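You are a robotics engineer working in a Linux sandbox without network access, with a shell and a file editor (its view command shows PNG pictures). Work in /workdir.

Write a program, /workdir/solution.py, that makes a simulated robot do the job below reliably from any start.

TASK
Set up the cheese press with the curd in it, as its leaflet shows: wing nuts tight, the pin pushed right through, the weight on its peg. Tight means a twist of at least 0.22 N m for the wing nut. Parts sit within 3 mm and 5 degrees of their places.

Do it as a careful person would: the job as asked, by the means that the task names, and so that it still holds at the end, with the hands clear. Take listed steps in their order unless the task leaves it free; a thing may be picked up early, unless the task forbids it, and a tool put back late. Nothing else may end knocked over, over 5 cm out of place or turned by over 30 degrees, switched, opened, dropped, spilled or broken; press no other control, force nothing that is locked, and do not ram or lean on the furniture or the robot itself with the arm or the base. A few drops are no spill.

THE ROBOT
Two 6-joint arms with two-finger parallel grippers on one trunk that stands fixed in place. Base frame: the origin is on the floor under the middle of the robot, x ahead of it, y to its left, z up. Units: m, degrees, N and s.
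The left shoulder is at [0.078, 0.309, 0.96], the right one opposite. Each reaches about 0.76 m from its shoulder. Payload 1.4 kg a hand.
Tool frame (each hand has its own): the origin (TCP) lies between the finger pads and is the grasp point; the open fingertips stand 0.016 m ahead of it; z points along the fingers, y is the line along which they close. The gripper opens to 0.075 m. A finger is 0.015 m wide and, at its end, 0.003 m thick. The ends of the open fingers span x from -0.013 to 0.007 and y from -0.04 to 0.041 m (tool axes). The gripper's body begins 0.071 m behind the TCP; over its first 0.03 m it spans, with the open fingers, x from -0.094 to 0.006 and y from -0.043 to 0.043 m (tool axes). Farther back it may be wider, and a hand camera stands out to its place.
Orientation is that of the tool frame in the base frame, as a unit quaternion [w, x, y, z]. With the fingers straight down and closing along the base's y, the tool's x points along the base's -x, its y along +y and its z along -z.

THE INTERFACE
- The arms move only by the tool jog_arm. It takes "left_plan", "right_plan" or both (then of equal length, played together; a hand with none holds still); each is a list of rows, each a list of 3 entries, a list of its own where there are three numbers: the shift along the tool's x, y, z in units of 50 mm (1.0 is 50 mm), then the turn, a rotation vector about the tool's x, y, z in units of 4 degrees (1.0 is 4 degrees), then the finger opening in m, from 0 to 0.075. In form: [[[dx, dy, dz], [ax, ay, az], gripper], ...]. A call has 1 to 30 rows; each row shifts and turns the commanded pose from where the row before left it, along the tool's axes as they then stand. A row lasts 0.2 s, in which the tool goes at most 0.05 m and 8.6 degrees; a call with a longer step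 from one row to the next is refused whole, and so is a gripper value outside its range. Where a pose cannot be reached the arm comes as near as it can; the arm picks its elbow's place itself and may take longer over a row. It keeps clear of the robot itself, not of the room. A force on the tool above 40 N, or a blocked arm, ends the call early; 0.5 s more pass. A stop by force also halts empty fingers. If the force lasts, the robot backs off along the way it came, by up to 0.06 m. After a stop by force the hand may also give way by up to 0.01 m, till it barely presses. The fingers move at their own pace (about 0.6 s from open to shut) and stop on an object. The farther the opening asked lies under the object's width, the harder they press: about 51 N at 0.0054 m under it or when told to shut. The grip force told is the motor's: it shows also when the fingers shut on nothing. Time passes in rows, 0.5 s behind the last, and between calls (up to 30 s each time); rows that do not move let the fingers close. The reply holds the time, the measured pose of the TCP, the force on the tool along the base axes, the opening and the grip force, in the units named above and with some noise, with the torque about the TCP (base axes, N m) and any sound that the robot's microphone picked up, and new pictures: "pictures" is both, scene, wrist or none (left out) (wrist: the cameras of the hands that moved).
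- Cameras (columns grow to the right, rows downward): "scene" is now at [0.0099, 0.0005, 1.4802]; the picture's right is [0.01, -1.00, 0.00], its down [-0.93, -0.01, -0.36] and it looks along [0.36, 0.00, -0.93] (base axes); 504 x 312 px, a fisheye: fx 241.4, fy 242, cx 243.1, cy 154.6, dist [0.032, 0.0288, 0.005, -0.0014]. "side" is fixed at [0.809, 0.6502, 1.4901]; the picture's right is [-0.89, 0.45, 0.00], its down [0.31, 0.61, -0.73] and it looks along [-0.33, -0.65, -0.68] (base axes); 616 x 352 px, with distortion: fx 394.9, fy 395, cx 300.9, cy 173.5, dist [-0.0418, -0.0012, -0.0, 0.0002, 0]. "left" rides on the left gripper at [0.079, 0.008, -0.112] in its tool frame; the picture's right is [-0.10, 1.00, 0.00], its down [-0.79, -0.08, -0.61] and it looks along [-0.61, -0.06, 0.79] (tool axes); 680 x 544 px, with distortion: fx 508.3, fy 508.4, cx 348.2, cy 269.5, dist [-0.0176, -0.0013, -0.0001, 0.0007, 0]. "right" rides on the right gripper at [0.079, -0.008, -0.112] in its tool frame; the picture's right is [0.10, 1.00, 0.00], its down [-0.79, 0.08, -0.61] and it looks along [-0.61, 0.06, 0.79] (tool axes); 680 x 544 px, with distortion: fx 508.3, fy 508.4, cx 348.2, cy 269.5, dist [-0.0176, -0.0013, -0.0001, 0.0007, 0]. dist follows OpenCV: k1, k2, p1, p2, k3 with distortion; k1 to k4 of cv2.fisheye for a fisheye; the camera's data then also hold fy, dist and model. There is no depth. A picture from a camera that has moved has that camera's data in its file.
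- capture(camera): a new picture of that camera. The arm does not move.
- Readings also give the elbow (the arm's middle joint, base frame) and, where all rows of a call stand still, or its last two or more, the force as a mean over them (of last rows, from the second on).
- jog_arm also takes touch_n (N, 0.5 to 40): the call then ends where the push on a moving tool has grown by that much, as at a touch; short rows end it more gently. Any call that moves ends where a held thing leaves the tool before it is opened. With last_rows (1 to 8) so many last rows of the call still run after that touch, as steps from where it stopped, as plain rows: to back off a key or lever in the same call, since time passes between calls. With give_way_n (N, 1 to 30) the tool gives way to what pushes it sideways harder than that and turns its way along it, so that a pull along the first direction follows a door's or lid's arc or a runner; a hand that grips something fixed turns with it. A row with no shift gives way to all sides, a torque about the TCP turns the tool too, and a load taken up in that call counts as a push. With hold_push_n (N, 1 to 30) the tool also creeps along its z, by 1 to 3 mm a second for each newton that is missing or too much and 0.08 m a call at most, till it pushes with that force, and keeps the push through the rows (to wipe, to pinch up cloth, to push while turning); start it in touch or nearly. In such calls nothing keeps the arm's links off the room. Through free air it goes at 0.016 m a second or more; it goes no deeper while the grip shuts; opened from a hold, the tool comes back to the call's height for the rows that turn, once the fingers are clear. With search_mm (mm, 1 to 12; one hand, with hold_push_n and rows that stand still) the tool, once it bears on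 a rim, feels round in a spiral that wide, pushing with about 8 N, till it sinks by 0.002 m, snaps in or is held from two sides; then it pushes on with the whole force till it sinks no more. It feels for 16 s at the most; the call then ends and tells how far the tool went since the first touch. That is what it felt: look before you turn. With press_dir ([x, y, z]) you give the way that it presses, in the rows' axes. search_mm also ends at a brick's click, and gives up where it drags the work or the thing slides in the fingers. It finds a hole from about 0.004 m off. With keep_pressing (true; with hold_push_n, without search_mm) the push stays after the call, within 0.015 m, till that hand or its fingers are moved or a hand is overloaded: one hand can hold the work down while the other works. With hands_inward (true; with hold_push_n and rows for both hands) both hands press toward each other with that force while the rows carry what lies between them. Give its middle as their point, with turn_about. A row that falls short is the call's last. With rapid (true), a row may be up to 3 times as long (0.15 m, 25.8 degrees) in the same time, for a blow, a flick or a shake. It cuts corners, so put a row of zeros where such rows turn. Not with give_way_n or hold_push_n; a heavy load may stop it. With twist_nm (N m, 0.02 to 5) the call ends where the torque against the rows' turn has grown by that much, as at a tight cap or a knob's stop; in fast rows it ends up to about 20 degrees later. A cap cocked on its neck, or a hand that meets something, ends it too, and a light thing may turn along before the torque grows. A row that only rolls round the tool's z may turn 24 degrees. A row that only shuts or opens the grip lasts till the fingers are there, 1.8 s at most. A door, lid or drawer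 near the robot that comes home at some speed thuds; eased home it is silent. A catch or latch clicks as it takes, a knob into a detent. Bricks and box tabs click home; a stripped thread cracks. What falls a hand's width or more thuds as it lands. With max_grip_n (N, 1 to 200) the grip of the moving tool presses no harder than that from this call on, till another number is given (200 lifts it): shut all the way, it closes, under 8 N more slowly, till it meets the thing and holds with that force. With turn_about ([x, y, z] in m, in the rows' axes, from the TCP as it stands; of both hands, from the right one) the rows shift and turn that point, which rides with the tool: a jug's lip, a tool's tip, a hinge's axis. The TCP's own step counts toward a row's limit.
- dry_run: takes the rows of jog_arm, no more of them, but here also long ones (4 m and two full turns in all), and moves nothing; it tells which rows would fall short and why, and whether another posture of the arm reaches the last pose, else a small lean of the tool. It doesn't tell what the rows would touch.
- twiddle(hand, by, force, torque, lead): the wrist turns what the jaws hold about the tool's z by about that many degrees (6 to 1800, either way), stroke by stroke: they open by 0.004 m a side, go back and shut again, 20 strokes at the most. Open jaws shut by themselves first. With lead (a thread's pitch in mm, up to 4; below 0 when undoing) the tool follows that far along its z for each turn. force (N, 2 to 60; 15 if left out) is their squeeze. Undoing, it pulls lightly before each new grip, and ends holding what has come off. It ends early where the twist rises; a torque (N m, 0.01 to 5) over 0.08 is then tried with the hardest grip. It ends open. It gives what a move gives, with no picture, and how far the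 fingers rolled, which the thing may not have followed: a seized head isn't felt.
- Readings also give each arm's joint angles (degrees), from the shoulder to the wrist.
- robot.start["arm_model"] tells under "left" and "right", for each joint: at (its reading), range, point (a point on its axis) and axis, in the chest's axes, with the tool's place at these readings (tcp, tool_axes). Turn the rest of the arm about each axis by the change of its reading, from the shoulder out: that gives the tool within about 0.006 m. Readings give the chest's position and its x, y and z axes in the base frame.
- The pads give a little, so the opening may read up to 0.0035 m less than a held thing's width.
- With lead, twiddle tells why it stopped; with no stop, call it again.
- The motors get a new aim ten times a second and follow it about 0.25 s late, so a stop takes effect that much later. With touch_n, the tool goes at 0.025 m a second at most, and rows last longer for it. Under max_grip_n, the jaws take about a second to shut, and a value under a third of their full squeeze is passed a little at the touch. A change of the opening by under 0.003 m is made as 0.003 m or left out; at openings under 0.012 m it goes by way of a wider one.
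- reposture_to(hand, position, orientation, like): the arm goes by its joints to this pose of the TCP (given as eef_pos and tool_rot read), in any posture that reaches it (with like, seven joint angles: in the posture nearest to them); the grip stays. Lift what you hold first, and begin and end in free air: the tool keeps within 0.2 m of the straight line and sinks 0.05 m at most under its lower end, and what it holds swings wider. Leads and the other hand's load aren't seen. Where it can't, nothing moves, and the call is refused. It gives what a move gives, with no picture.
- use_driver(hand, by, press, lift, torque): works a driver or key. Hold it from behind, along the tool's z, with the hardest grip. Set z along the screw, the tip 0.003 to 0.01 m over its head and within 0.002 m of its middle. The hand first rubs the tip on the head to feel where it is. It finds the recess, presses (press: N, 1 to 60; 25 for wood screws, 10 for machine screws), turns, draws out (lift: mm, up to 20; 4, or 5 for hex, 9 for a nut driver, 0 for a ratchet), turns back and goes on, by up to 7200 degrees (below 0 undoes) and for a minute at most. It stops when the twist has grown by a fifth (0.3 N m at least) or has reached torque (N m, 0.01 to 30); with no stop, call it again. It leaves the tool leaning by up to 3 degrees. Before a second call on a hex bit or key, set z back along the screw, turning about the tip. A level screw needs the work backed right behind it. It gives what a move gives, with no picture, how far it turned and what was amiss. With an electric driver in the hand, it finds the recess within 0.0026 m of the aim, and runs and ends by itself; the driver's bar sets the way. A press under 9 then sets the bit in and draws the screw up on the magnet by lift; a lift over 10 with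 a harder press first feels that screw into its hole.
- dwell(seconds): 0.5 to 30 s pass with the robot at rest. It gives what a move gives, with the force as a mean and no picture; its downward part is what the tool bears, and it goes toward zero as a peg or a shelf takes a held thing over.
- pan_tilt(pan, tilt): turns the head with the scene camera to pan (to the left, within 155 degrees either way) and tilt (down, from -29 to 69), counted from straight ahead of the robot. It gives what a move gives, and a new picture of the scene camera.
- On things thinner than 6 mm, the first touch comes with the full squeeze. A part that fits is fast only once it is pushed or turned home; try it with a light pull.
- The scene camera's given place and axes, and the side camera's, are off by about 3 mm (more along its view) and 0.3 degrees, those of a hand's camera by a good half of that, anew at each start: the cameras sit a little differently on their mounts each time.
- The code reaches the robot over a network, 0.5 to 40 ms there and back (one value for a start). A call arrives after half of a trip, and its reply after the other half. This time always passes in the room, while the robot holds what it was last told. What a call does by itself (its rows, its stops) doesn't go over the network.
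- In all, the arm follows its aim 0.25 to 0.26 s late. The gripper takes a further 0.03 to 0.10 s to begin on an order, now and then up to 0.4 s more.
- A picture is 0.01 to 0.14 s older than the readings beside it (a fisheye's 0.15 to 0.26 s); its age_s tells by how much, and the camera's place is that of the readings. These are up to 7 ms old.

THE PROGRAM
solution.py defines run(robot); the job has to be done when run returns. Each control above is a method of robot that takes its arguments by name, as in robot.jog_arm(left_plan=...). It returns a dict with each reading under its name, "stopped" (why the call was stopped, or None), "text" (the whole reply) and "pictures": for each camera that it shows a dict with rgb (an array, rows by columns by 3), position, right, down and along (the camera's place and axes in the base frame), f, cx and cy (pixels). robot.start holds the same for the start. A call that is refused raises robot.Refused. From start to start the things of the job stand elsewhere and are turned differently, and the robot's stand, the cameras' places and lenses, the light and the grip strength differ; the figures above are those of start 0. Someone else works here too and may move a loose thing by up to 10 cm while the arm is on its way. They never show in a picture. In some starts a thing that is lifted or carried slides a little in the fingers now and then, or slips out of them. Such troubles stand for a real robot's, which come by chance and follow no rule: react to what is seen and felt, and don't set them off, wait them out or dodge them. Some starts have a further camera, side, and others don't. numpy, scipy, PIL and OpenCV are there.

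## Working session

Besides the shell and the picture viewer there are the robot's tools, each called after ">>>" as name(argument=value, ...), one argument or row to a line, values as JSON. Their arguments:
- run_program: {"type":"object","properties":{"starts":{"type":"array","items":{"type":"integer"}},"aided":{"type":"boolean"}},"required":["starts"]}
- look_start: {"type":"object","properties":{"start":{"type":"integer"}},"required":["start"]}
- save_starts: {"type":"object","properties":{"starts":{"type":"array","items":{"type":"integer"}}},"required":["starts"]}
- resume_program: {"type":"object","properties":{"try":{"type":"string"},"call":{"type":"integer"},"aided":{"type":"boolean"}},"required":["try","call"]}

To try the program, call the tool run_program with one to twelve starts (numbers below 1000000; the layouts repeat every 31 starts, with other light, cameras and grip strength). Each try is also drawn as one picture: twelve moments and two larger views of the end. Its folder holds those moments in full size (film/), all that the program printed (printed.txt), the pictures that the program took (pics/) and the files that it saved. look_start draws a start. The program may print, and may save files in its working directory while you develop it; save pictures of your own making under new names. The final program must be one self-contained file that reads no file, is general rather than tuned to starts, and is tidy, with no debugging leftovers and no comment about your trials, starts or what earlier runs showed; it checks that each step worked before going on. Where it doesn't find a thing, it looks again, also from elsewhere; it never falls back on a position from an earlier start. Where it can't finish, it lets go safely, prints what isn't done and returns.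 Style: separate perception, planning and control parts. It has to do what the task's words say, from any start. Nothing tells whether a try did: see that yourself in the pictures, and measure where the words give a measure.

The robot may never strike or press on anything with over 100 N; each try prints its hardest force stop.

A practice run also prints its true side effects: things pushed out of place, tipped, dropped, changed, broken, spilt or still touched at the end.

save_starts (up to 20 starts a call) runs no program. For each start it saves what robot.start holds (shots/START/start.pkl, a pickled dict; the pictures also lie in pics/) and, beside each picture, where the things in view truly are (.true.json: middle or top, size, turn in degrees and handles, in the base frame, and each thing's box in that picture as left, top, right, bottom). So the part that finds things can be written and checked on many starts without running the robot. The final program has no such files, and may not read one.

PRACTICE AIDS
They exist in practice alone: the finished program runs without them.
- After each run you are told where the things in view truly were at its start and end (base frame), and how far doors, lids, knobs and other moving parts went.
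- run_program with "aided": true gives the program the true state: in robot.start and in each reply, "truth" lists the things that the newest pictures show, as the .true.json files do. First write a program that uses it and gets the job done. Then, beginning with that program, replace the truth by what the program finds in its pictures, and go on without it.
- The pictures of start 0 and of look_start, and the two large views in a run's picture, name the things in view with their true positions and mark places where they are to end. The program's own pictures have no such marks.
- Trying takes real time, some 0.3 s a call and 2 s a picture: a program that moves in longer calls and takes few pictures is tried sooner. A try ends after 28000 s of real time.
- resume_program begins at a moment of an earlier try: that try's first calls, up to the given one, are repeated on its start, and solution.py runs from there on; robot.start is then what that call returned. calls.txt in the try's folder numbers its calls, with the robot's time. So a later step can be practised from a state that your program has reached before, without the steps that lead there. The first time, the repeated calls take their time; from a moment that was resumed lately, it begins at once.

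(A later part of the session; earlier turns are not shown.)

```bash
cd /workdir && python3 - <<'E'
import re
p='src/24_search.py'; s=open(p).read()
s=s.replace('''    def __init__(self, view, wood):
        self.view, self.labels = view, view.labels(wood)
''','''    def __init__(self, view, wood, floor=None):
        self.view, self.labels = view, view.labels(wood)
        if floor is not None:
            inside = np.zeros(self.labels.shape, np.uint8)
            inside.ravel()[view.lens.index(carry(inverse(view.pose()), floor))] = 1
            inside[[0, -1]] = inside[:, [0, -1]] = 0
            self.labels[cv2.morphologyEx(inside, cv2.MORPH_CLOSE, np.ones((25, 25), np.uint8)) == 0] = UNKNOWN
''')
old=s[s.index("    def find(self, kind):"):s.index("def unlike(")]
new='''    def likelihood(self, kind, pose):
        """Parts mostly stand upright, and none floats."""
        corners = carry(pose, SHAPES[kind].corners)
        gap = np.min(corners[:, 2] - self.scene.ground(corners[:, :2]))
        upright = abs(pose[2, 2]) if kind in EITHER_END else pose[2, 2]
        posture = 1 if kind == "pin" else np.interp(upright, [-0.8, -0.4, 0.4, 0.8], [0.7, 0.88, 0.88, 1])
        return posture * np.interp(abs(gap), [0.004, 0.015], [1, 0.6])

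    def find(self, kind):
        """The best fitting thing of a kind, or None."""
        shape = SHAPES[kind]

        def merit(pose):
            return self.score(shape, pose[None], self.sheets)[0][0] * self.likelihood(kind, pose)

        poses = sorted((self.polish(kind, pose, 3) for pose in self.guesses(kind, 8)), key=merit, reverse=True)[:3]
        for pose in poses[:1]:
            middle = carry(pose, shape.middle)
            axes = {"follower": [X], "mould": [X], "nut": [X], "plunger": [X], "pin": [X],
                    "base": [Z], "bridge": [Z], "lever": [X, Y, Z]}.get(kind, [])
            poses += [turn(spin(pose, axis) * np.pi, middle) @ pose for axis in axes]
        things = [Thing(kind, self.polish(kind, pose, 6), loose_spread(kind)) for pose in poses]
        for thing in things:
            views = [sheet.view for sheet in self.best_sheets(shape, thing.pose(), 6)]
            adjust(views, [thing], [thing.error], reaches=(5, 3))
        best = max(things, key=lambda thing: merit(thing.pose()), default=None)
        if best:
            (score,), full = self.score(shape, best.pose()[None], self.sheets)
            best.fit = score / (full + 300), full
            if score / (full + 300) > 0.2:
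                return best
        return None


'''
s=s.replace(old,new)
s=s.replace('''    if kind in ("pillar", "curd", "weight", "board", "holder", "nut"):
        cosines[0] = abs(cosines[0])''','''    if kind in EITHER_END + ("board", "holder", "nut"):
        cosines[0] = abs(cosines[0])''')
open(p,'w').write(s)
p='src/10_parts.py'; s=open(p).read()
s=s.replace('''
# The other ways''','''EITHER_END = ("curd", "pillar", "weight")

# The other ways''')
open(p,'w').write(s)
p='src/26_scene.py'; s=open(p).read()
s=s.replace('''        return [Sheet(view, self.wood[view.camera.parent]) for view in views]''','''        floor = self.table and np.pad(self.cells(0.005), ((0, 0), (0, 1)), constant_values=TABLE_TOP)
        return [Sheet(view, self.wood[view.camera.parent], floor) for view in views]''')
s=s.replace('''        sheet, = self.sheets([view])
        self.table, self.things = Table(sheet, self.rng), []''','''        self.table, self.things = None, []
        sheet, = self.sheets([view])
        self.table = Table(sheet, self.rng)''')
s=s.replace('''            self.tie([sheet.view for sheet in own], [], (12, 8))
        self.tie(views + [head_view], self.things, (6, 4))
''','''            self.tie([sheet.view for sheet in own], [], (12, 8))
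        self.tie(views + [head_view], self.things, (6, 4))
        sheets = self.sheets(views)
''')
s=s.replace('''        sheets = self.sheets(views)
        for hand, limb in self.limbs.items():
            own = [sheet for sheet in sheets if sheet.view.camera is limb.camera]
''','''        for limb in self.limbs.values():
            own = self.sheets([view for view in views if view.camera is limb.camera], whole=True)
''')
s=s.replace('''    def sheets(self, views):
''','''    def sheets(self, views, whole=False):
        """What the views show of the table top, or all that they show."""
''')
s=s.replace("floor = self.table and np.pad(","floor = None if whole else np.pad(")
s=s.replace('''        self.table, self.things = None, []
        sheet, = self.sheets([view])
        self.table = Table(sheet, self.rng)''','''        sheet, = self.sheets([view], whole=True)
        self.table, self.things = Table(sheet, self.rng), []''')
open(p,'w').write(s)
p='tmp/sv.py'; s=open(p).read()
s=s.replace("pickle.load(open(f'/workdir/runs/010_start{s}/survey.pkl','rb'))","pickle.load(open(f'/workdir/runs/{\"010\" if s in STARTS else \"013\"}_start{s}/survey.pkl','rb'))")
s+='''NEW=[4,6,8,9,12,14,15,18,20,26,28,29]
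def check(s,things):
    T=truth(s); out=[]
    for k in COUNTS:
        ts=[t for t in things if t.kind==k]; ref=[x for x in T if KIND[x['name']]==k]
        if len(ts)<COUNTS[k]: out.append(f'{k} MISSING')
        for t in ts:
            f=getattr(t,'fit',[0])[0]
            if not ref:
                continue
            x=min(ref,key=lambda x:norm(x['centre']-t.middle())); d=norm(x['centre']-t.middle())/MM; R=t.pose()[:3,:3]
            tilt=angle_between(R[:,2],Z)/DEG
            if k in EITHER_END: tilt=min(tilt,180-tilt)
            a=0 if k=='pin' else abs(tilt-x['tilt']); b=0
            if k in('base','bridge','lever','nut') and x['tilt']<20:
                b=abs((np.arctan2(R[1,0],R[0,0])/DEG-x['yaw']+180)%360-180)
                if k=='nut': b=min(b,180-b)
            if k=='pin': b=abs((np.arctan2(R[1,2],R[0,2])/DEG-x['yaw']-90+180)%360-180); b=min(b,180-b)
            if d>9 or a>6 or b>6: out.append(f'{k} f{f:.2f} **{d:.0f}mm tilt {tilt:.0f}/{x["tilt"]} yaw {b:.0f}')
            elif f<0.55: out.append(f'{k} f{f:.2f}')
    return ', '.join(out)
def save(s,sc,views):
    pickle.dump(({h:[e.value for e in l.errors()] for h,l in sc.limbs.items()},[v.postures[v.camera.parent].error.value for v in views[1:]],[(t.kind,t.pose()) for t in sc.things]),open(f'/workdir/tmp/fnd{s}.pkl','wb'))
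def found(s):
    start,limbs,views=load(s); L,E,T=pickle.load(open(f'/workdir/tmp/fnd{s}.pkl','rb'))
    for h in HANDS:
        for e,x in zip(limbs[h].errors(),L[h]): e.value=x
    for v,e in zip(views[1:],E): v.postures[v.camera.parent].error.value=e
    sc=Scene(limbs); sc.table=Table(sc.sheets(views[:1],True)[0],sc.rng); sc.things=[Thing(k,P,loose_spread(k)) for k,P in T]
    if s in STARTS: sc.table.leaflets[1]=shift([0.8,-.3,.74])
    return start,sc,views
'''
open(p,'w').write(s)
E
cat > tmp/q3.py <<'E'
from sv import *
import resource,time
def run(s):
    t0=time.process_time(); start,limbs,views=load(s); sc=Scene(limbs)
    try: sc.learn_table(views[0])
    except Trouble: pass
    if s in STARTS:
        T=pickle.load(open(f'cal{s}.pkl','rb'))[2]
        sc.things=[Thing('board',shift([.003,-.002,0])@P,loose_spread('board')) for k,P in T if k=='board']; sc.table.leaflets[1]=shift([0.8,-.3,.74])
    sc.learn_things(views[0],views[1:])
    print(s,'cpu %.0f'%(time.process_time()-t0),resource.getrusage(0).ru_maxrss//1000,'|',check(s,sc.things),flush=True); save(s,sc,views)
for s in map(int,sys.argv[1:]): run(s)
E
./build.sh; cd tmp; export OMP_NUM_THREADS=1 OPENBLAS_NUM_THREADS=1; (python3 q3.py 4 6 8 9 12 14 15 18 20 26 28 29 > o1 2>&1 &  python3 q3.py 0 1 2 3 5 7 11 16 19 21 27 30 > o2 2>&1; wait); cat o1 o2
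```

```text
4 cpu 20 206 | dish f0.84 **5mm tilt 8/0 yaw 0, lever f0.79 **4mm tilt 1/0 yaw 180, weight f0.89 **2mm tilt 5/17 yaw 0
6 cpu 21 212 | base f0.36, dish f0.57 **482mm tilt 14/0 yaw 0, nut f0.45 **6mm tilt 81/0 yaw 25, plunger f0.65 **369mm tilt 66/0 yaw 0
8 cpu 20 214 | dish f0.67 **10mm tilt 16/12 yaw 0, mould f0.74 **3mm tilt 11/0 yaw 0, lever f0.73 **5mm tilt 1/0 yaw 180, pin f0.47 **577mm tilt 73/0 yaw 13, nut f0.50 **113mm tilt 93/0 yaw 38, plunger f0.49 **412mm tilt 86/0 yaw 0
9 cpu 21 214 | base f0.50, dish f0.68 **516mm tilt 29/0 yaw 0, pin f0.52 **170mm tilt 143/120 yaw 46, nut f0.49 **171mm tilt 52/0 yaw 8, plunger f0.50 **408mm tilt 67/0 yaw 0
12 cpu 22 214 | dish f0.86 **7mm tilt 10/0 yaw 0, pin f0.28 **127mm tilt 151/0 yaw 76, nut f0.46 **118mm tilt 104/0 yaw 47, plunger f0.70 **4mm tilt 12/0 yaw 0
14 cpu 20 214 | nut f0.66 **77mm tilt 1/0 yaw 85
15 cpu 18 214 | lever f0.81 **16mm tilt 0/0 yaw 180
18 cpu 20 214 | lever f0.88 **7mm tilt 1/0 yaw 180, nut f0.56 **10mm tilt 113/44 yaw 0, plunger f0.42 **5mm tilt 7/0 yaw 0
20 cpu 20 214 | dish f0.88 **4mm tilt 179/0 yaw 0, plunger f0.61 **189mm tilt 57/0 yaw 0
26 cpu 20 217 | base f0.26 **38mm tilt 0/0 yaw 0
28 cpu 21 217 | dish f0.81 **9mm tilt 17/11 yaw 0, curd f0.66 **328mm tilt 26/0 yaw 0, plunger f0.64 **286mm tilt 52/0 yaw 0
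29 cpu 22 217 | nut f0.37 **4mm tilt 73/25 yaw 0, plunger f0.61 **517mm tilt 41/85 yaw 0
0 cpu 20 207 | base f0.47 **14mm tilt 0/0 yaw 6, dish f0.73 **7mm tilt 11/0 yaw 0, curd f0.50 **7mm tilt 89/0 yaw 0, lever f0.84 **3mm tilt 0/0 yaw 180, plunger f0.57 **752mm tilt 86/85 yaw 0
1 cpu 20 211 | 
2 cpu 20 216 | lever f0.72 **3mm tilt 2/0 yaw 180, nut f0.60 **3mm tilt 8/0 yaw 3, plunger f0.59 **531mm tilt 49/0 yaw 0
3 cpu 20 216 | pin f0.50 **151mm tilt 151/0 yaw 76, nut f0.41 **133mm tilt 86/0 yaw 53, plunger f0.61 **541mm tilt 69/0 yaw 0
5 cpu 20 216 | plunger f0.56 **507mm tilt 78/0 yaw 0
7 cpu 21 216 | dish f0.82 **5mm tilt 10/0 yaw 0, pin f0.32 **25mm tilt 171/0 yaw 25, plunger f0.66 **586mm tilt 72/0 yaw 0
11 cpu 19 216 | base f0.28 **527mm tilt 0/0 yaw 80, mould f0.77 **5mm tilt 91/13 yaw 0, bridge f0.28 **508mm tilt 81/0 yaw 104, plunger f0.63 **724mm tilt 63/85 yaw 0
16 cpu 18 216 | dish f0.84 **6mm tilt 9/0 yaw 0, nut f0.42 **5mm tilt 79/0 yaw 41, plunger f0.57 **641mm tilt 74/0 yaw 0
19 cpu 20 216 | plunger f0.67 **493mm tilt 75/0 yaw 0
21 cpu 19 217 | plunger f0.65 **662mm tilt 62/0 yaw 0
27 cpu 22 218 | nut f0.47 **6mm tilt 76/0 yaw 19, plunger f0.63 **575mm tilt 75/85 yaw 0
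30 cpu 21 218 | mould f0.77 **1mm tilt 95/14 yaw 0, pin f0.23 **215mm tilt 91/0 yaw 33, nut f0.47 **176mm tilt 107/0 yaw 59, plunger f0.57 **794mm tilt 56/0 yaw 0
```

```bash
cd /workdir/tmp && export OMP_NUM_THREADS=1 OPENBLAS_NUM_THREADS=1 && cat > q4.py <<'E'
from sv import *
ims=[]
for a in sys.argv[1:]:
    s,k,*rest=a.split(':'); s=int(s); start,sc,views=found(s); T=[x for x in truth(s) if KIND[x['name']]==k]
    ts=sc.all(k); t=max(ts,key=lambda t:min(norm(x['centre']-t.middle()) for x in T))
    c=t.middle()
    if rest: x=max(T,key=lambda x:min(norm(x['centre']-t.middle()) for t in ts)); c=np.array(x['centre'])
    vs=[v for v in views[1:] if v.lens.shows(v.project(c[None]),20)[0] and v.unhidden(c[None],[])[0]]
    vs=sorted(vs,key=lambda v:norm(v.pose()[:3,3]-c))
    for v in (vs+vs+views)[:2]: ims.append(overlay(v,[t],[],c,max(0.04,t.shape.reach*1.2),250,label=a+' n%d'%len(vs)))
sheet(ims,6)
E
python3 q4.py 4:dish 6:dish 9:dish 8:dish 4:lever 15:lever 6:plunger 9:plunger 5:plunger 8:pin 8:pin:t 12:pin:t
```

```text
(no output)
```

View /workdir/tmp/a.png

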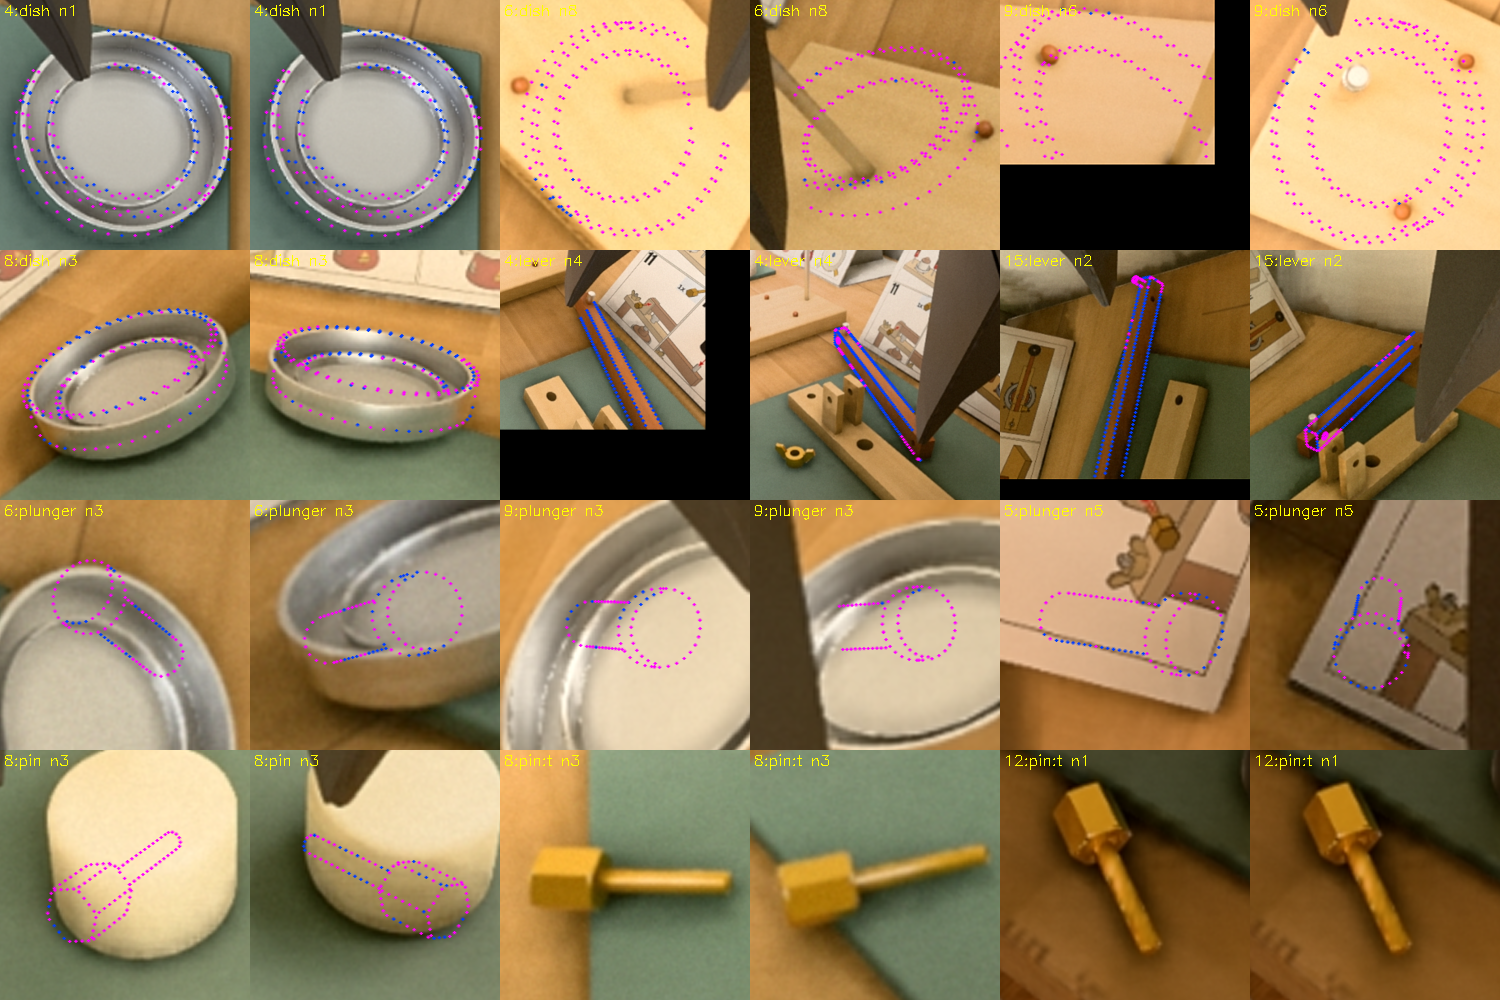

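```bash
cd /workdir && python3 - <<'E'
p='src/24_search.py'; s=open(p).read()
old=s[s.index("    def explain(self, thing):"):s.index("    def colour_score(")]
new='''    def explain(self, thing):
        """Blots a thing out; what may lie on a flat one is kept."""
        covered = self.view.covered([(thing.shape, thing.pose(self.view.postures))], 2)
        if thing.kind in FLAT:
            shares = np.bincount(self.labels[covered], minlength=UNKNOWN + 1)
            covered &= ((shares > 0.12 * shares[:UNKNOWN].sum()) | (likeness(thing.shape.stuff) >= 0))[self.labels]
        self.runs[covered], self.labels[covered] = 0, UNKNOWN

'''
s=s.replace(old,new)
old=s[s.index("    def edge_score("):s.index("class Search:")]
new='''    def scores(self, shape, poses, count=120):
        """The same with its edges as well; its stuff just outside of its rim speaks against it."""
        line, lens = Outline(shape, np.eye(4), inverse(poses[0])[:3, 3]), self.view.lens
        rows, share = at_most(np.c_[line.points, line.tangents, line.out, line.trust], count)
        along = np.subtract(*lens.project(carry(poses[0], np.array([rows[:, :3] + rows[:, 3:6] * shape.step,
                                                                    rows[:, :3]])))) @ [1, 1j]
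        weights = 6 * share * rows[:, 9] * np.abs(along)
        across = -np.exp(2j * np.angle(along))
        index = lens.index(carry(poses, rows[:, :3]))
        runs, known = self.runs.reshape(-1, 2)[index], self.labels.ravel()[index] != UNKNOWN
        fits = ((runs[..., 0] * across.real + runs[..., 1] * across.imag) / 127 - 0.1) * known
        colour, area = self.colour_score(shape, poses)
        outside = (rows[:, :3] + 0.005 * rows[:, 6:9])[norm(rows[:, 6:9]) > 0]
        eye = np.broadcast_to(inverse(poses[0])[:3, 3], outside.shape)
        outside = outside[~shape.crossed(eye, 2 * (outside - eye), 0.003)]
        spilt = self.labels.ravel()[lens.index(carry(poses, outside))] == STUFFS.index(shape.stuff)
        colour = colour - 0.7 * area * spilt.sum(axis=1) / (len(outside) + 1)
        return colour + fits @ weights, area + 0.5 * weights @ known[0]


'''
s=s.replace(old,new)
s=s.replace('''            local = inverse(sheet.view.pose()) @ poses
            for part, most in (sheet.colour_score(shape, local), sheet.edge_score(shape, local)):
                scores, full = scores + part, full + most
''','''            part, most = sheet.scores(shape, inverse(sheet.view.pose()) @ poses)
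            scores, full = scores + part, full + most
''')
s=s.replace("np.full(len(outer), -0.4 / len(outer))","np.full(len(outer), -0.6 / len(outer))")
old=s[s.index("    def polish("):s.index("def unlike(")]
new='''    def polish(self, kind, pose, rounds):
        shape = SHAPES[kind]
        sheets, middle = self.best_sheets(shape, pose, 5), carry(pose, shape.middle)
        swing, flat = min(16, 0.65 / shape.reach), 0.001 if kind in FLAT else 1
        stretch = pose[:3, :3] * (1 + 9 * np.ptp(shape.bounds, axis=0)) @ pose[:3, :3].T

        def moved(steps):
            turns = steps[..., 3:] - (kind in ROUND) * (steps[..., 3:] @ pose[:3, 2])[..., None] * pose[:3, 2]
            return shift(steps[..., :3] @ stretch) @ turn(turns, middle) @ pose

        spread = spread_of([3, 3, 3 * flat], [swing * flat, swing * flat, swing])
        return moved(climb(lambda steps, _: self.score(shape, moved(steps), sheets)[0], spread, self.scene.rng, rounds))

    def likelihood(self, kind, pose):
        """Parts mostly stand upright, and none floats."""
        corners = carry(pose, SHAPES[kind].corners)
        gap = np.min(corners[:, 2] - self.scene.ground(corners[:, :2]))
        upright = abs(pose[2, 2]) if kind in EITHER_END else pose[2, 2]
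        posture = 1 if kind == "pin" else np.interp(upright, [-0.8, -0.4, 0.4, 0.8], [0.7, 0.88, 0.88, 1])
        return posture * np.interp(abs(gap), [0.004, 0.015], [1, 0.6])

    def laid_flat(self, kind, pose):
        """The same place, but standing level on what is under it."""
        shape = SHAPES[kind]
        middle = carry(pose, shape.middle)
        level = turn(align(pose[:3, 2], Z * (np.sign(pose[2, 2]) if kind in EITHER_END else 1)), middle) @ pose
        corners = carry(level, shape.corners)
        return shift(Z * (self.scene.ground(middle[None, :2])[0] - corners[:, 2].min())) @ level

    def rough_fit(self, kind, pose):
        (score,), full = self.score(SHAPES[kind], pose[None], self.sheets)
        return score / (full + 500) * self.likelihood(kind, pose)

    def fitted(self, kind, pose, spread):
        """A thing fitted to the edges near a pose, and how well it fits, from nought to about one."""
        thing = Thing(kind, pose, spread)
        views = [sheet.view for sheet in self.best_sheets(thing.shape, pose, 6)]
        adjust(views, [thing], [thing.error], reaches=(6, 3))
        edges = support(matches_of(views, [thing], self.scene.things, 3)) * self.likelihood(kind, thing.pose())
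        return thing, 0.7 * edges + 0.3 * self.rough_fit(kind, thing.pose())

    def find(self, kind):
        """The best fitting thing of a kind, and how well it fits."""
        poses = [self.polish(kind, pose, 3) for pose in self.guesses(kind, 10)]
        poses = sorted(poses, key=lambda pose: -self.rough_fit(kind, pose))[:3]
        for pose in poses[:1]:
            axes = {"nut": [X], "plunger": [X], "pin": [X], "base": [Z], "bridge": [Z], "lever": [X, Y, Z]}.get(kind, [])
            poses += [turn(spin(pose, axis) * np.pi, carry(pose, SHAPES[kind].middle)) @ pose for axis in axes]
        found = [(None, 0)]
        for pose in (self.polish(kind, pose, 5) for pose in poses):
            if kind not in FLAT:
                found.append(self.fitted(kind, pose, FREE))
            if kind in FLAT or kind != "pin" and (kind in ROUND or abs(pose[2, 2]) > 0.5):
                thing, fit = self.fitted(kind, pose if kind in FLAT else self.laid_flat(kind, pose), LEVEL)
                found.append((thing, fit + 0.02))
        return max(found, key=lambda entry: entry[1])


'''
s=s.replace(old,new)
old=s[s.index("def loose_spread("):s.index("def calibrate(")]
s=s.replace(old,'')
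s=s.replace('''class Search:''','''FREE, LEVEL = spread_of(4, 8), spread_of([5, 5, 0.05], [0.02, 0.02, 5])


class Search:''')
open(p,'w').write(s)
p='src/22_view.py'; s=open(p).read()
old=s[s.index("    def support(self):"):s.index("def matches_of")]
new='''    def supported(self):
        return self.weights @ np.max(self.clear * np.exp(-0.5 * (self.offsets / 1.3) ** 2), axis=1)


def support(matches):
    """The share of the edges that the pictures bear out."""
    return sum(match.supported() for match in matches) / (sum(match.weights.sum() for match in matches) + 8)


'''
s=s.replace(old,new); open(p,'w').write(s)
p='src/26_scene.py'; s=open(p).read()
s=s.replace('''            board = search.find("board")
            if not board:''','''            board, fit = search.find("board")
            if fit < 0.3:''')
s=s.replace('''                thing = search.find(kind)
                if thing:
''','''                thing, fit = search.find(kind)
                if fit > 0.2:
                    thing.fit = fit,
''')
open(p,'w').write(s)
p='tmp/sv.py'; s=open(p).read()
s=s.replace("def load(s):","def loose_spread(k): return LEVEL if k in FLAT else FREE\ndef load(s):").replace("elif f<0.55","elif f<0.5")
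open(p,'w').write(s)
E
./build.sh; cd tmp; cat > all.sh <<'E'
export OMP_NUM_THREADS=1 OPENBLAS_NUM_THREADS=1; (python3 q3.py 4 6 8 9 12 14 15 18 20 26 28 29 > o1 2>&1 &  python3 q3.py 0 1 2 3 5 7 11 16 19 21 27 30 > o2 2>&1; wait); cat o1 o2
E
bash all.sh
```

```text
4 cpu 26 206 | lever f0.49 **6mm tilt 0/0 yaw 178, nut f0.36
6 cpu 24 212 | base f0.50, plunger f0.49
8 cpu 29 213 | plunger f0.45 **5mm tilt 6/0 yaw 0
9 cpu 29 213 | 
12 cpu 28 213 | 
14 cpu 26 213 | nut f0.55 **76mm tilt 1/0 yaw 85
15 cpu 27 213 | nut f0.28 **8mm tilt 84/0 yaw 0
18 cpu 27 213 | 
20 cpu 28 213 | lever f0.80 **3mm tilt 0/0 yaw 179
26 cpu 27 214 | base MISSING, nut f0.39
28 cpu 26 214 | 
29 cpu 28 214 | nut f0.39, plunger f0.22 **1079mm tilt 93/85 yaw 0
0 cpu 26 207 | base f0.22 **43mm tilt 0/0 yaw 179, lever f0.58 **4mm tilt 0/0 yaw 179, plunger f0.44 **732mm tilt 84/85 yaw 0
1 cpu 25 211 | 
2 cpu 29 215 | pin f0.38 **29mm tilt 23/14 yaw 71, plunger f0.25 **630mm tilt 80/0 yaw 0
3 cpu 27 215 | pin f0.22 **144mm tilt 128/0 yaw 69, nut f0.27 **131mm tilt 25/0 yaw 70, plunger f0.21 **522mm tilt 174/0 yaw 0
5 cpu 26 215 | plunger f0.23 **487mm tilt 0/0 yaw 0
7 cpu 27 215 | plunger f0.31 **626mm tilt 77/0 yaw 0
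11 cpu 28 215 | base MISSING, plunger f0.31 **719mm tilt 76/85 yaw 0
16 cpu 27 215 | lever f0.71 **0mm tilt 5/6 yaw 179, nut f0.26 **5mm tilt 81/0 yaw 11, plunger f0.30 **863mm tilt 85/0 yaw 0
19 cpu 26 215 | lever f0.62 **8mm tilt 2/0 yaw 179, plunger f0.23 **496mm tilt 0/0 yaw 0
21 cpu 26 216 | plunger f0.30 **516mm tilt 79/0 yaw 0
27 cpu 28 216 | plunger f0.32 **482mm tilt 71/85 yaw 0
30 cpu 27 216 | nut f0.48, plunger f0.21 **804mm tilt 89/0 yaw 0
```

```bash
cd /workdir/tmp && export OMP_NUM_THREADS=1 OPENBLAS_NUM_THREADS=1 && python3 q4.py 4:lever 20:lever 19:lever 0:base 15:nut 16:nut 4:nut 2:pin:t 3:pin:t 29:plunger:t 29:plunger 26:nut
```

```text
(no output)
```

View /workdir/tmp/a.png

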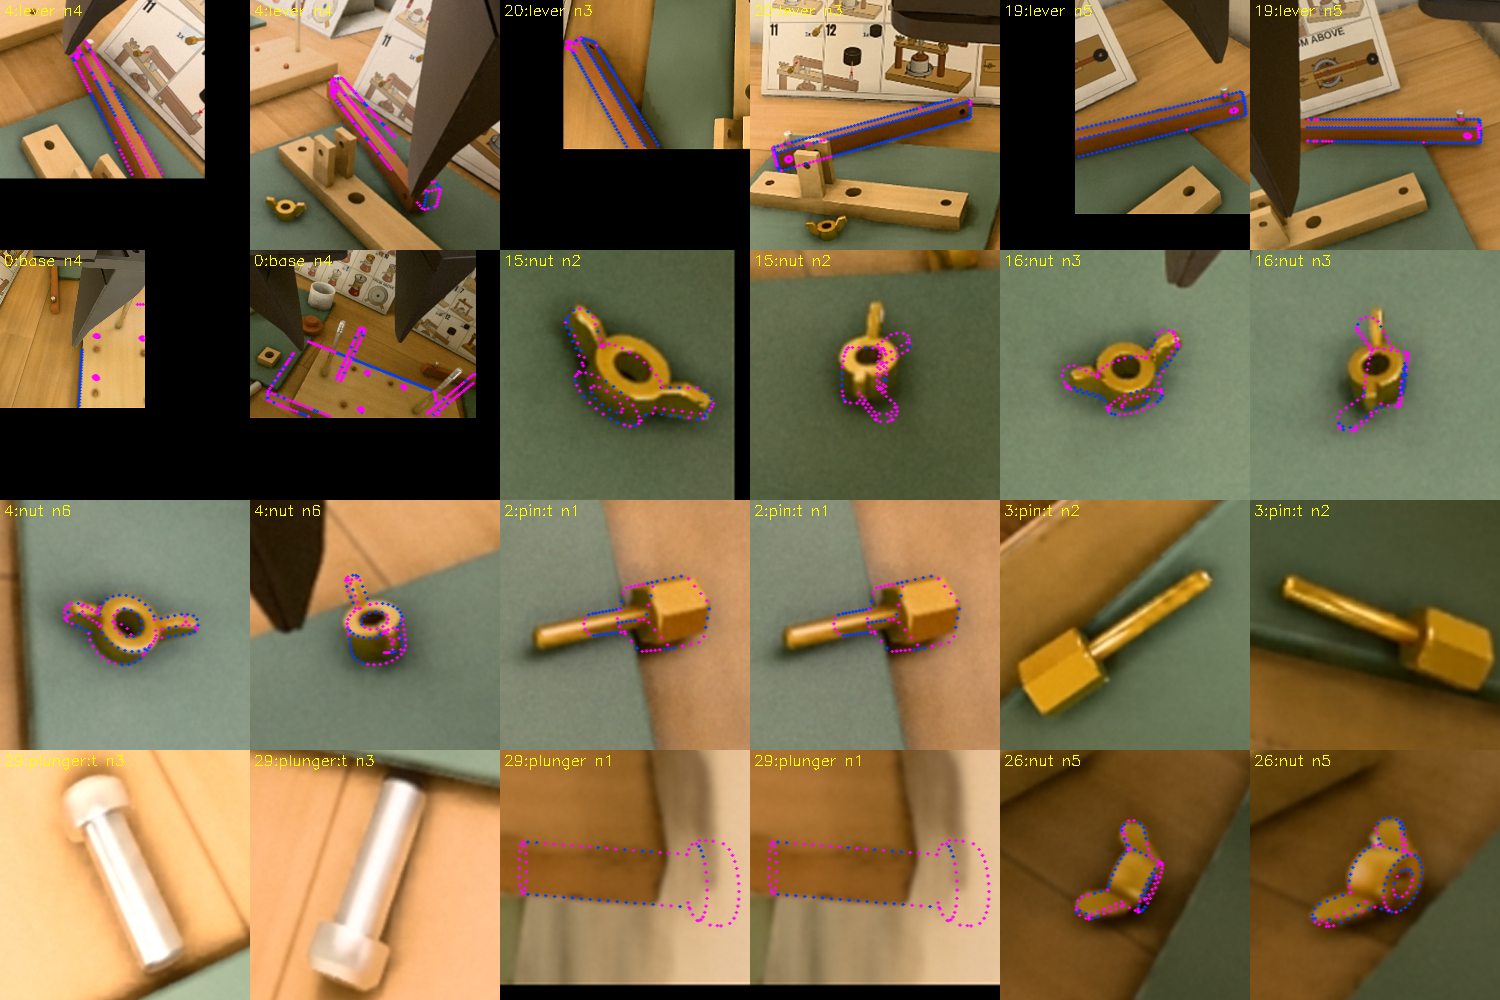

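```bash
cd /workdir/tmp && export OMP_NUM_THREADS=1 OPENBLAS_NUM_THREADS=1 && cat > q5.py <<'E'
from sv import *
COL=np.array([[40,90,150],[150,220,250],[60,140,60],[30,30,220],[0,220,255],[230,230,230],[50,50,50],[0,0,0]],np.uint8); COL[4]=(255,100,0)
ims=[]
for a in sys.argv[1:]:
    s,k=a.split(':'); s=int(s); start,sc,views=found(s); c=np.array([x for x in truth(s) if KIND[x['name']]==k][0]['centre']); 
    if k=='base': c[2]=0.767
    sh=sc.sheets(views)
    vs=[x for x in sh[1:] if x.view.lens.shows(x.view.project(c[None]),20)[0] and x.view.unhidden(c[None],[])[0]]
    vs=sorted(vs,key=lambda x:norm(x.view.pose()[:3,3]-c))
    for x in (sh[:1] if k=='base' else [])+vs[:2]:
        v=x.view; r=max(0.04,SHAPES[k].reach*1.1)
        ims.append(overlay(v,[],[],c,r,200,label=a)); v.rgb=COL[x.labels][...,::-1]; ims.append(overlay(v,[],[],c,r,200))
sheet(ims,6)
E
python3 q5.py 26:base 0:base 11:base 3:pin 29:plunger 8:plunger; python3 - <<'E'
from sv import *
start,sc,views=found(20); t=sc.all('lever')[0]; print(t.pose(), len(t.shape.stations), t.shape.stations[:2], t.shape.bounds)
E
```

```text
[[ 0.6   0.8  -0.    0.71]
 [-0.8   0.6   0.   -0.41]
 [ 0.    0.    1.    0.75]
 [ 0.    0.    0.    1.  ]] 8 [[ 0.1   0.    0.02  0.    0.    1.    0.  ]
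 [ 0.1   0.    0.02  0.    0.    1.   -0.  ]] [[-0.12 -0.01  0.  ]
 [ 0.12  0.01  0.04]]
```

View /workdir/tmp/a.png

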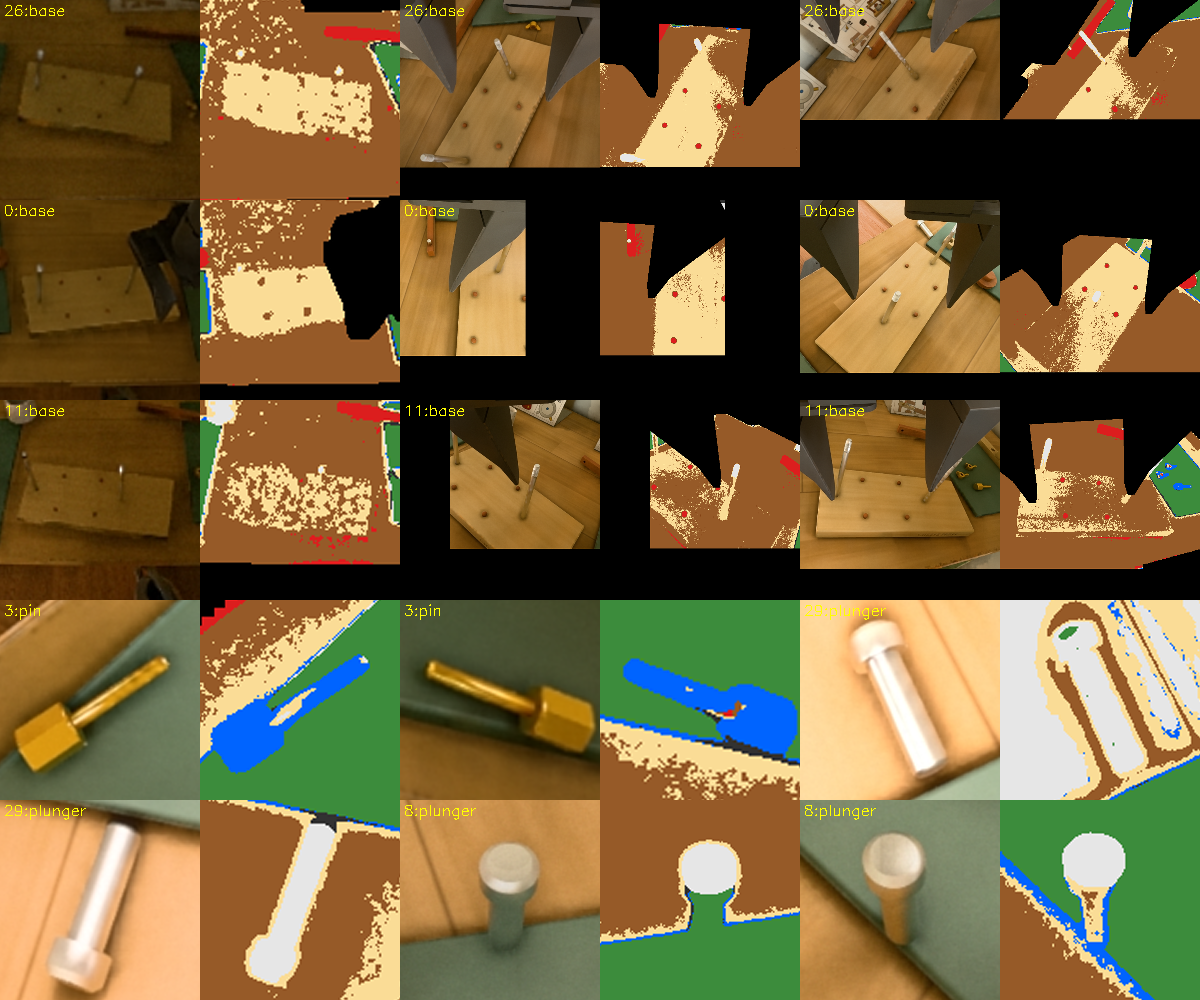

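```bash
cd /workdir && python3 - <<'E'
p='src/00_head.py'; s=open(p).read()
s=s.replace('''    """Solids and the holes through them, with the edges and surface points that pictures show."""

    def __init__(self, solids, holes=(), step=4):
        self.solids, self.step, step = solids, step * MM, step * MM
''','''    """Solids and the holes through them, with the edges and surface points that pictures show.

    Marks are small spots of another stuff that tell which way round the shape lies.
    """

    def __init__(self, solids, holes=(), step=4, marks=()):
        self.solids, self.step, step = solids, step * MM, step * MM
        self.marks = [(np.array(point) * MM, stuff) for point, stuff in marks]
''')
open(p,'w').write(s)
p='src/10_parts.py'; s=open(p).read()
s=s.replace('''                  + [Tube(7.6, DECK - 3, DECK + 7, "red", at=(PRESS_AXIS + x, y, 0), soft=3)
                     for x, y in grid(both(38.8), both(38.8))], step=5),''','''                  + [Tube(7.6, DECK - 3, DECK + 7, at=(x, y, 0), soft=3) for x, y in STUDS], step=5,
                  marks=[((x, y, DECK + 4), "red") for x, y in STUDS] + [((x, 0, ROD_TOP - 5), "grey") for x in RODS]),''')
s=s.replace('''ROD_TOP = 155
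''','''ROD_TOP = 155
STUDS = grid(both(38.8), both(38.8)) + (PRESS_AXIS, 0)
''')
s=s.replace('''[Tube(6.4, -7, 7, at=(LEVER_HOLE[0], 0, LEVER_HOLE[1]), axis=Y)]),''','''[Tube(6.4, -7, 7, at=(LEVER_HOLE[0], 0, LEVER_HOLE[1]), axis=Y)],
                   marks=[((LEVER_PEG, 0, 37), "grey")]),''')
old=s[s.index("def resting("):s.index("# ---- The hand")]
new='''def symmetries(kind):
    """The turns that leave a part looking the same."""
    count = 24 if kind in ROUND else {"pin": 6, "holder": 4, "nut": 2, "board": 2}.get(kind, 1)
    turns = turn(Z * np.linspace(0, 2 * np.pi, count, endpoint=False)[:, None])
    return np.vstack([turns, turns @ turn(X * np.pi, SHAPES[kind].middle)]) if kind in EITHER_END else turns


def resting(kind, down):
    """The part's pose with that direction down, its middle over the origin and its foot at height nought."""
    shape = SHAPES[kind]
    pose = turn(align(down, -Z) if down[2] < 1 or down[0] else X * np.pi) @ shift(-shape.middle)
    return shift(-Z * carry(pose, shape.corners)[:, 2].min()) @ pose


'''
s=s.replace(old,new)
old=s[s.index("# The other ways"):s.index("def symmetries")]
new='''# The ways in which a part can lie, the usual one first: its own direction that then points down.
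RESTS = {"dish": [-Z, Z], "mould": [-Z, X, Z], "curd": [-Z, X], "follower": [-Z, Z, X + Z], "pillar": [-Z, X],
         "bridge": [-Z, Y, -Y], "nut": [-Z, Y, Y - Z, Z], "plunger": [-Z, X - 0.08 * Z, Z], "lever": [-Z, Y, -Y],
         "pin": [Y, Z], "weight": [-Z, X], "board": [-Z], "base": [-Z], "holder": [-Z]}


'''
s=s.replace(old,new)
open(p,'w').write(s)

p='src/22_view.py'; s=open(p).read()
s=s.replace('''STUFFS = list(TINTS)
''','''STUFFS = [*TINTS, "glare"]
''')
s=s.replace('''        labels[self.covered([body''','''        labels[(self.rgb[..., 0] > 250) & (self.rgb[..., 2] < 200)] = STUFFS.index("glare")
        labels[self.covered([body''')
open(p,'w').write(s)

p='src/24_search.py'; s=open(p).read()
old=s[s.index("    akin = "):s.index("class Sheet")]
new='''    akin = {"pale": {"brass": 0.2, "wood": -0.5}, "brass": {"pale": 0, "dark": 0, "red": -0.3},
            "red": {"dark": -0.2}, "grey": {"dark": -0.2}, "green": {"dark": 0}}.get(stuff, {})
    return np.float32([1 if other == stuff else akin.get(other, -0.8) for other in TINTS] + [0, 0])


'''
s=s.replace(old,new)
s=s.replace('''        return colour + fits @ weights, area''','''        for point, stuff in shape.marks:
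            spots = self.labels.ravel()[lens.index(carry(poses, point + grid(*[both(1.5 * MM)] * 2, [0])))]
            colour += area / len(shape.marks) * np.mean((spots == STUFFS.index(stuff)) - 0.3 * (spots < UNKNOWN), 1)
        return colour + fits @ weights, area''')
s=s.replace("LEVELS = np.array([0.005, 0.014, 0.023, 0.035, 0.05, 0.075])","LEVELS = np.array([0.005, 0.014, 0.023, 0.031, 0.041, 0.054, 0.075])")
old=s[s.index("    def guesses("):s.index("    def best_sheets(")]
new='''    def guesses(self, kind):
        """Resting poses that fill the evidence and leave little of it round them; some for each rest."""
        shape, poses = SHAPES[kind], []
        volume = self.evidence(shape.stuff)
        strength = cv2.blur(volume.max(axis=2), (2, 2))[self.slots(self.cells)]
        seeds = np.argsort(-strength)[:2500]
        seeds = seeds[strength[seeds] >= min(0.3 * strength.max(), strength.max())]
        for number, down in enumerate(RESTS[kind]):
            rest, found = resting(kind, down), []
            patterns = [(np.maximum(volume, -0.2), *self.pattern(shape, rest))]
            if kind == "base":
                studs = np.c_[STUDS * MM, np.full(4, 0.031)]
                patterns.append((cv2.dilate(self.evidence("red"), np.ones((2, 2))), studs, np.full(4, 0.25)))
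            upright = kind in ROUND and not down[0]
            for yaw in [0] if upright else spaced(0, 2 * np.pi, min(0.5, 0.008 / shape.reach + 0.02)):
                scores = sum(self.gather(filled, seeds, spin(turn(Z * yaw), probes)) @ weights
                             for filled, probes, weights in patterns)
                found += [(scores[i], seeds[i], yaw) for i in np.argsort(-scores)[:60 if upright else 8]]
            kept = []
            for _, cell, yaw in sorted(found, reverse=True)[:400]:
                pose = shift([*self.cells[cell], self.ground[cell]]) @ turn(Z * yaw) @ rest
                near = [other for other in kept if norm(carry(other, shape.middle) - carry(pose, shape.middle)) < 0.025]
                if len(kept) < (3 if number else 6) and len(near) < 2 and all(unlike(kind, pose, o) for o in near):
                    kept.append(pose)
            poses += kept
        return poses

    def pattern(self, shape, rest):
        """Places inside a resting shape and round it, and how much the evidence at each counts."""
        span = spaced(*both(shape.reach + 0.008), max(0.004, shape.reach / 12))
        probes = grid(span, span, self.LEVELS)
        local = carry(inverse(rest), probes)
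        gaps = np.min([s.distance(local) for s in shape.solids if s.stuff == shape.stuff], axis=0)
        inner, outer = (at_most(probes[pick], 60)[0]
                        for pick in (gaps < MM, (shape.distance(local) > 0.005) & (gaps < 0.012)))
        return np.vstack([inner, outer]), np.repeat([1 / len(inner), -0.6 / len(outer)], [len(inner), len(outer)])

    def gather(self, volume, seeds, probes):
        offsets = np.round(probes[:, :2] / self.CELL).astype(int)
        rows, columns = (at[:, None] + by for at, by in zip(self.slots(self.cells[seeds]), offsets.T))
        levels = np.searchsorted(self.LEVELS, probes[:, 2])
        return volume[rows.clip(0, self.size[0] - 1), columns.clip(0, self.size[1] - 1), levels]

'''
s=s.replace(old,new)
old=s[s.index("    def laid_flat("):s.index("    def rough_fit(")]
new='''    def laid_flat(self, kind, pose):
        """The same place, but in the nearest rest on what is under it."""
        shape = SHAPES[kind]
        downs = np.vstack([spin(pose @ symmetries(kind), unit(down)) for down in RESTS[kind]])
        middle = carry(pose, shape.middle)
        level = turn(align(downs[np.argmin(downs[:, 2])], -Z), middle) @ pose
        corners = carry(level, shape.corners)
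        return shift(Z * (self.scene.ground(middle[None, :2])[0] - corners[:, 2].min())) @ level

'''
s=s.replace(old,new)
old=s[s.index("    def find(self, kind):"):s.index("def unlike(")]
new='''    def best_of(self, kind, poses):
        found = [(None, 0)]
        for pose in poses:
            if kind not in FLAT:
                found.append(self.fitted(kind, pose, FREE))
            thing, fit = self.fitted(kind, pose if kind in FLAT else self.laid_flat(kind, pose), LEVEL)
            found.append((thing, fit + 0.02))
        return max(found, key=lambda entry: entry[1])

    def find(self, kind):
        """The best fitting thing of a kind, and how well it fits."""
        guesses = sorted(self.guesses(kind), key=lambda pose: -self.rough_fit(kind, pose))[:10]
        poses = sorted((self.polish(kind, pose, 3) for pose in guesses), key=lambda pose: -self.rough_fit(kind, pose))
        best = self.best_of(kind, [self.polish(kind, pose, 5) for pose in poses[:4]])
        if best[0]:
            axes = {"nut": [X, -X], "base": [Z], "bridge": [Z], "lever": [X, Y, Z], "mould": [X]}.get(kind, [])
            middle = SHAPES[kind].solids[0].corners.mean(axis=0)
            others = [best[0].pose() @ turn(axis * (90 if kind == "nut" else 180) * DEG, middle) for axis in axes]
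            best = max(best, self.best_of(kind, others), key=lambda entry: entry[1])
        return best


'''
s=s.replace(old,new)
s=s.replace('''        upright = abs(pose[2, 2]) if kind in EITHER_END else pose[2, 2]
        posture = 1 if kind == "pin" else np.interp(upright, [-0.8, -0.4, 0.4, 0.8], [0.7, 0.88, 0.88, 1])
''','''        upright = -spin(pose @ symmetries(kind), RESTS[kind][0])[:, 2].min()
        posture = np.interp(upright, [-0.8, -0.4, 0.4, 0.8], [0.7, 0.88, 0.88, 1])
''')
open(p,'w').write(s)

p='src/26_scene.py'; s=open(p).read()
old=s[s.index("        for kind in kinds:"):s.index("    def tie(")]
new='''        for least in (0.5, 0.3):
            for kind in kinds:
                while len(self.all(kind)) < COUNTS[kind]:
                    thing, fit = search.find(kind)
                    if fit < least:
                        break
                    thing.fit = fit,
                    self.things.append(thing)
                    for sheet in sheets:
                        sheet.explain(thing)

'''
s=s.replace(old,new)
s=s.replace('''        sheets = self.sheets(views)
        for kinds in (["base"], list(COUNTS)):
            self.search(sheets, kinds, self.cells(Search.CELL))''','''        for kinds, shown in ((["base"], views + [head_view]), (list(COUNTS), views)):
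            self.search(self.sheets(shown), kinds, self.cells(Search.CELL))''')
open(p,'w').write(s)
p='tmp/q3.py'; s=open(p).read()
s=s.replace("sc.table.leaflets[1]=shift([0.8,-.3,.74])","sc.table.leaflets[1]=shift([0,-0.52,0])@sc.table.leaflets[0]; sc.table.leaflets[1][:3,:3]=np.eye(3)")
open(p,'w').write(s)
p='tmp/q5.py'; s=open(p).read()
s=s.replace("[50,50,50],[0,0,0]","[50,50,50],[255,0,255],[0,0,0]")
open(p,'w').write(s)
E
./build.sh; cd tmp; bash all.sh
```

```text
Traceback (most recent call last):
  File "/workdir/tmp/q3.py", line 12, in <module>
    for s in map(int,sys.argv[1:]): run(s)
                                    ~~~^^^
  File "/workdir/tmp/q3.py", line 10, in run
    sc.learn_things(views[0],views[1:])
    ~~~~~~~~~~~~~~~^^^^^^^^^^^^^^^^^^^^
  File "/workdir/dev/lib.py", line 1173, in learn_things
    self.search(self.sheets(shown), kinds, self.cells(Search.CELL))
    ~~~~~~~~~~~^^^^^^^^^^^^^^^^^^^^^^^^^^^^^^^^^^^^^^^^^^^^^^^^^^^^
  File "/workdir/dev/lib.py", line 1185, in search
    thing, fit = search.find(kind)
                 ~~~~~~~~~~~^^^^^^
  File "/workdir/dev/lib.py", line 1029, in find
    guesses = sorted(self.guesses(kind), key=lambda pose: -self.rough_fit(kind, pose))[:10]
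                     ~~~~~~~~~~~~^^^^^^
  File "/workdir/dev/lib.py", line 936, in guesses
    scores = sum(self.gather(filled, seeds, spin(turn(Z * yaw), probes)) @ weights
  File "/workdir/dev/lib.py", line 936, in <genexpr>
    scores = sum(self.gather(filled, seeds, spin(turn(Z * yaw), probes)) @ weights
                 ~~~~~~~~~~~^^^^^^^^^^^^^^^^^^^^^^^^^^^^^^^^^^^^^^^^^^^^
  File "/workdir/dev/lib.py", line 962, in gather
    return volume[rows.clip(0, self.size[0] - 1), columns.clip(0, self.size[1] - 1), levels]
           ~~~~~~^^^^^^^^^^^^^^^^^^^^^^^^^^^^^^^^^^^^^^^^^^^^^^^^^^^^^^^^^^^^^^^^^^^^^^^^^^^
IndexError: index 7 is out of bounds for axis 2 with size 7
Traceback (most recent call last):
  File "/workdir/tmp/q3.py", line 12, in <module>
    for s in map(int,sys.argv[1:]): run(s)
                                    ~~~^^^
  File "/workdir/tmp/q3.py", line 10, in run
    sc.learn_things(views[0],views[1:])
    ~~~~~~~~~~~~~~~^^^^^^^^^^^^^^^^^^^^
  File "/workdir/dev/lib.py", line 1173, in learn_things
    self.search(self.sheets(shown), kinds, self.cells(Search.CELL))
    ~~~~~~~~~~~^^^^^^^^^^^^^^^^^^^^^^^^^^^^^^^^^^^^^^^^^^^^^^^^^^^^
  File "/workdir/dev/lib.py", line 1185, in search
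    thing, fit = search.find(kind)
                 ~~~~~~~~~~~^^^^^^
  File "/workdir/dev/lib.py", line 1029, in find
    guesses = sorted(self.guesses(kind), key=lambda pose: -self.rough_fit(kind, pose))[:10]
                     ~~~~~~~~~~~~^^^^^^
  File "/workdir/dev/lib.py", line 936, in guesses
    scores = sum(self.gather(filled, seeds, spin(turn(Z * yaw), probes)) @ weights
  File "/workdir/dev/lib.py", line 936, in <genexpr>
    scores = sum(self.gather(filled, seeds, spin(turn(Z * yaw), probes)) @ weights
                 ~~~~~~~~~~~^^^^^^^^^^^^^^^^^^^^^^^^^^^^^^^^^^^^^^^^^^^^
  File "/workdir/dev/lib.py", line 962, in gather
    return volume[rows.clip(0, self.size[0] - 1), columns.clip(0, self.size[1] - 1), levels]
           ~~~~~~^^^^^^^^^^^^^^^^^^^^^^^^^^^^^^^^^^^^^^^^^^^^^^^^^^^^^^^^^^^^^^^^^^^^^^^^^^^
IndexError: index 7 is out of bounds for axis 2 with size 7
```

```bash
cd /workdir && sed -i 's/levels = np.searchsorted(self.LEVELS, probes\[:, 2\])/levels = np.searchsorted(self.LEVELS, probes[:, 2] - MM)/' src/24_search.py && ./build.sh; cd tmp; bash all.sh
```

```text
4 cpu 35 212 | nut f0.43, nut f0.40
6 cpu 33 219 | 
8 cpu 33 221 | 
9 cpu 32 221 | 
12 cpu 34 222 | plunger f0.53 **1mm tilt 7/0 yaw 0
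14 cpu 32 222 | nut f0.56 **77mm tilt 1/0 yaw 85
15 cpu 33 223 | lever f0.80 **11mm tilt 0/0 yaw 0
18 cpu 36 223 | lever f0.81 **12mm tilt 2/0 yaw 0, plunger f0.49
20 cpu 35 223 | 
26 cpu 36 224 | nut f0.43, holder MISSING
28 cpu 35 224 | curd MISSING, lever f0.69 **9mm tilt 90/90 yaw 0, holder MISSING, plunger f0.53 **5mm tilt 7/0 yaw 0
29 cpu 40 224 | dish f0.56 **1mm tilt 170/10 yaw 0, pillar f0.35, nut f0.44, plunger MISSING
0 cpu 34 214 | curd f0.54 **790mm tilt 40/0 yaw 0, lever f0.61 **15mm tilt 0/0 yaw 179, plunger MISSING
1 cpu 34 219 | 
2 cpu 32 222 | 
3 cpu 35 222 | pillar f0.33
5 cpu 32 222 | lever f0.87 **10mm tilt 0/0 yaw 1
7 cpu 35 223 | plunger f0.39 **4mm tilt 10/0 yaw 0
11 cpu 35 223 | plunger MISSING
16 cpu 35 223 | 
19 cpu 33 223 | lever f0.57 **7mm tilt 2/0 yaw 179, plunger f0.53 **8mm tilt 18/0 yaw 0
21 cpu 34 223 | 
27 cpu 36 224 | plunger f0.47
30 cpu 37 224 | plunger f0.48
```

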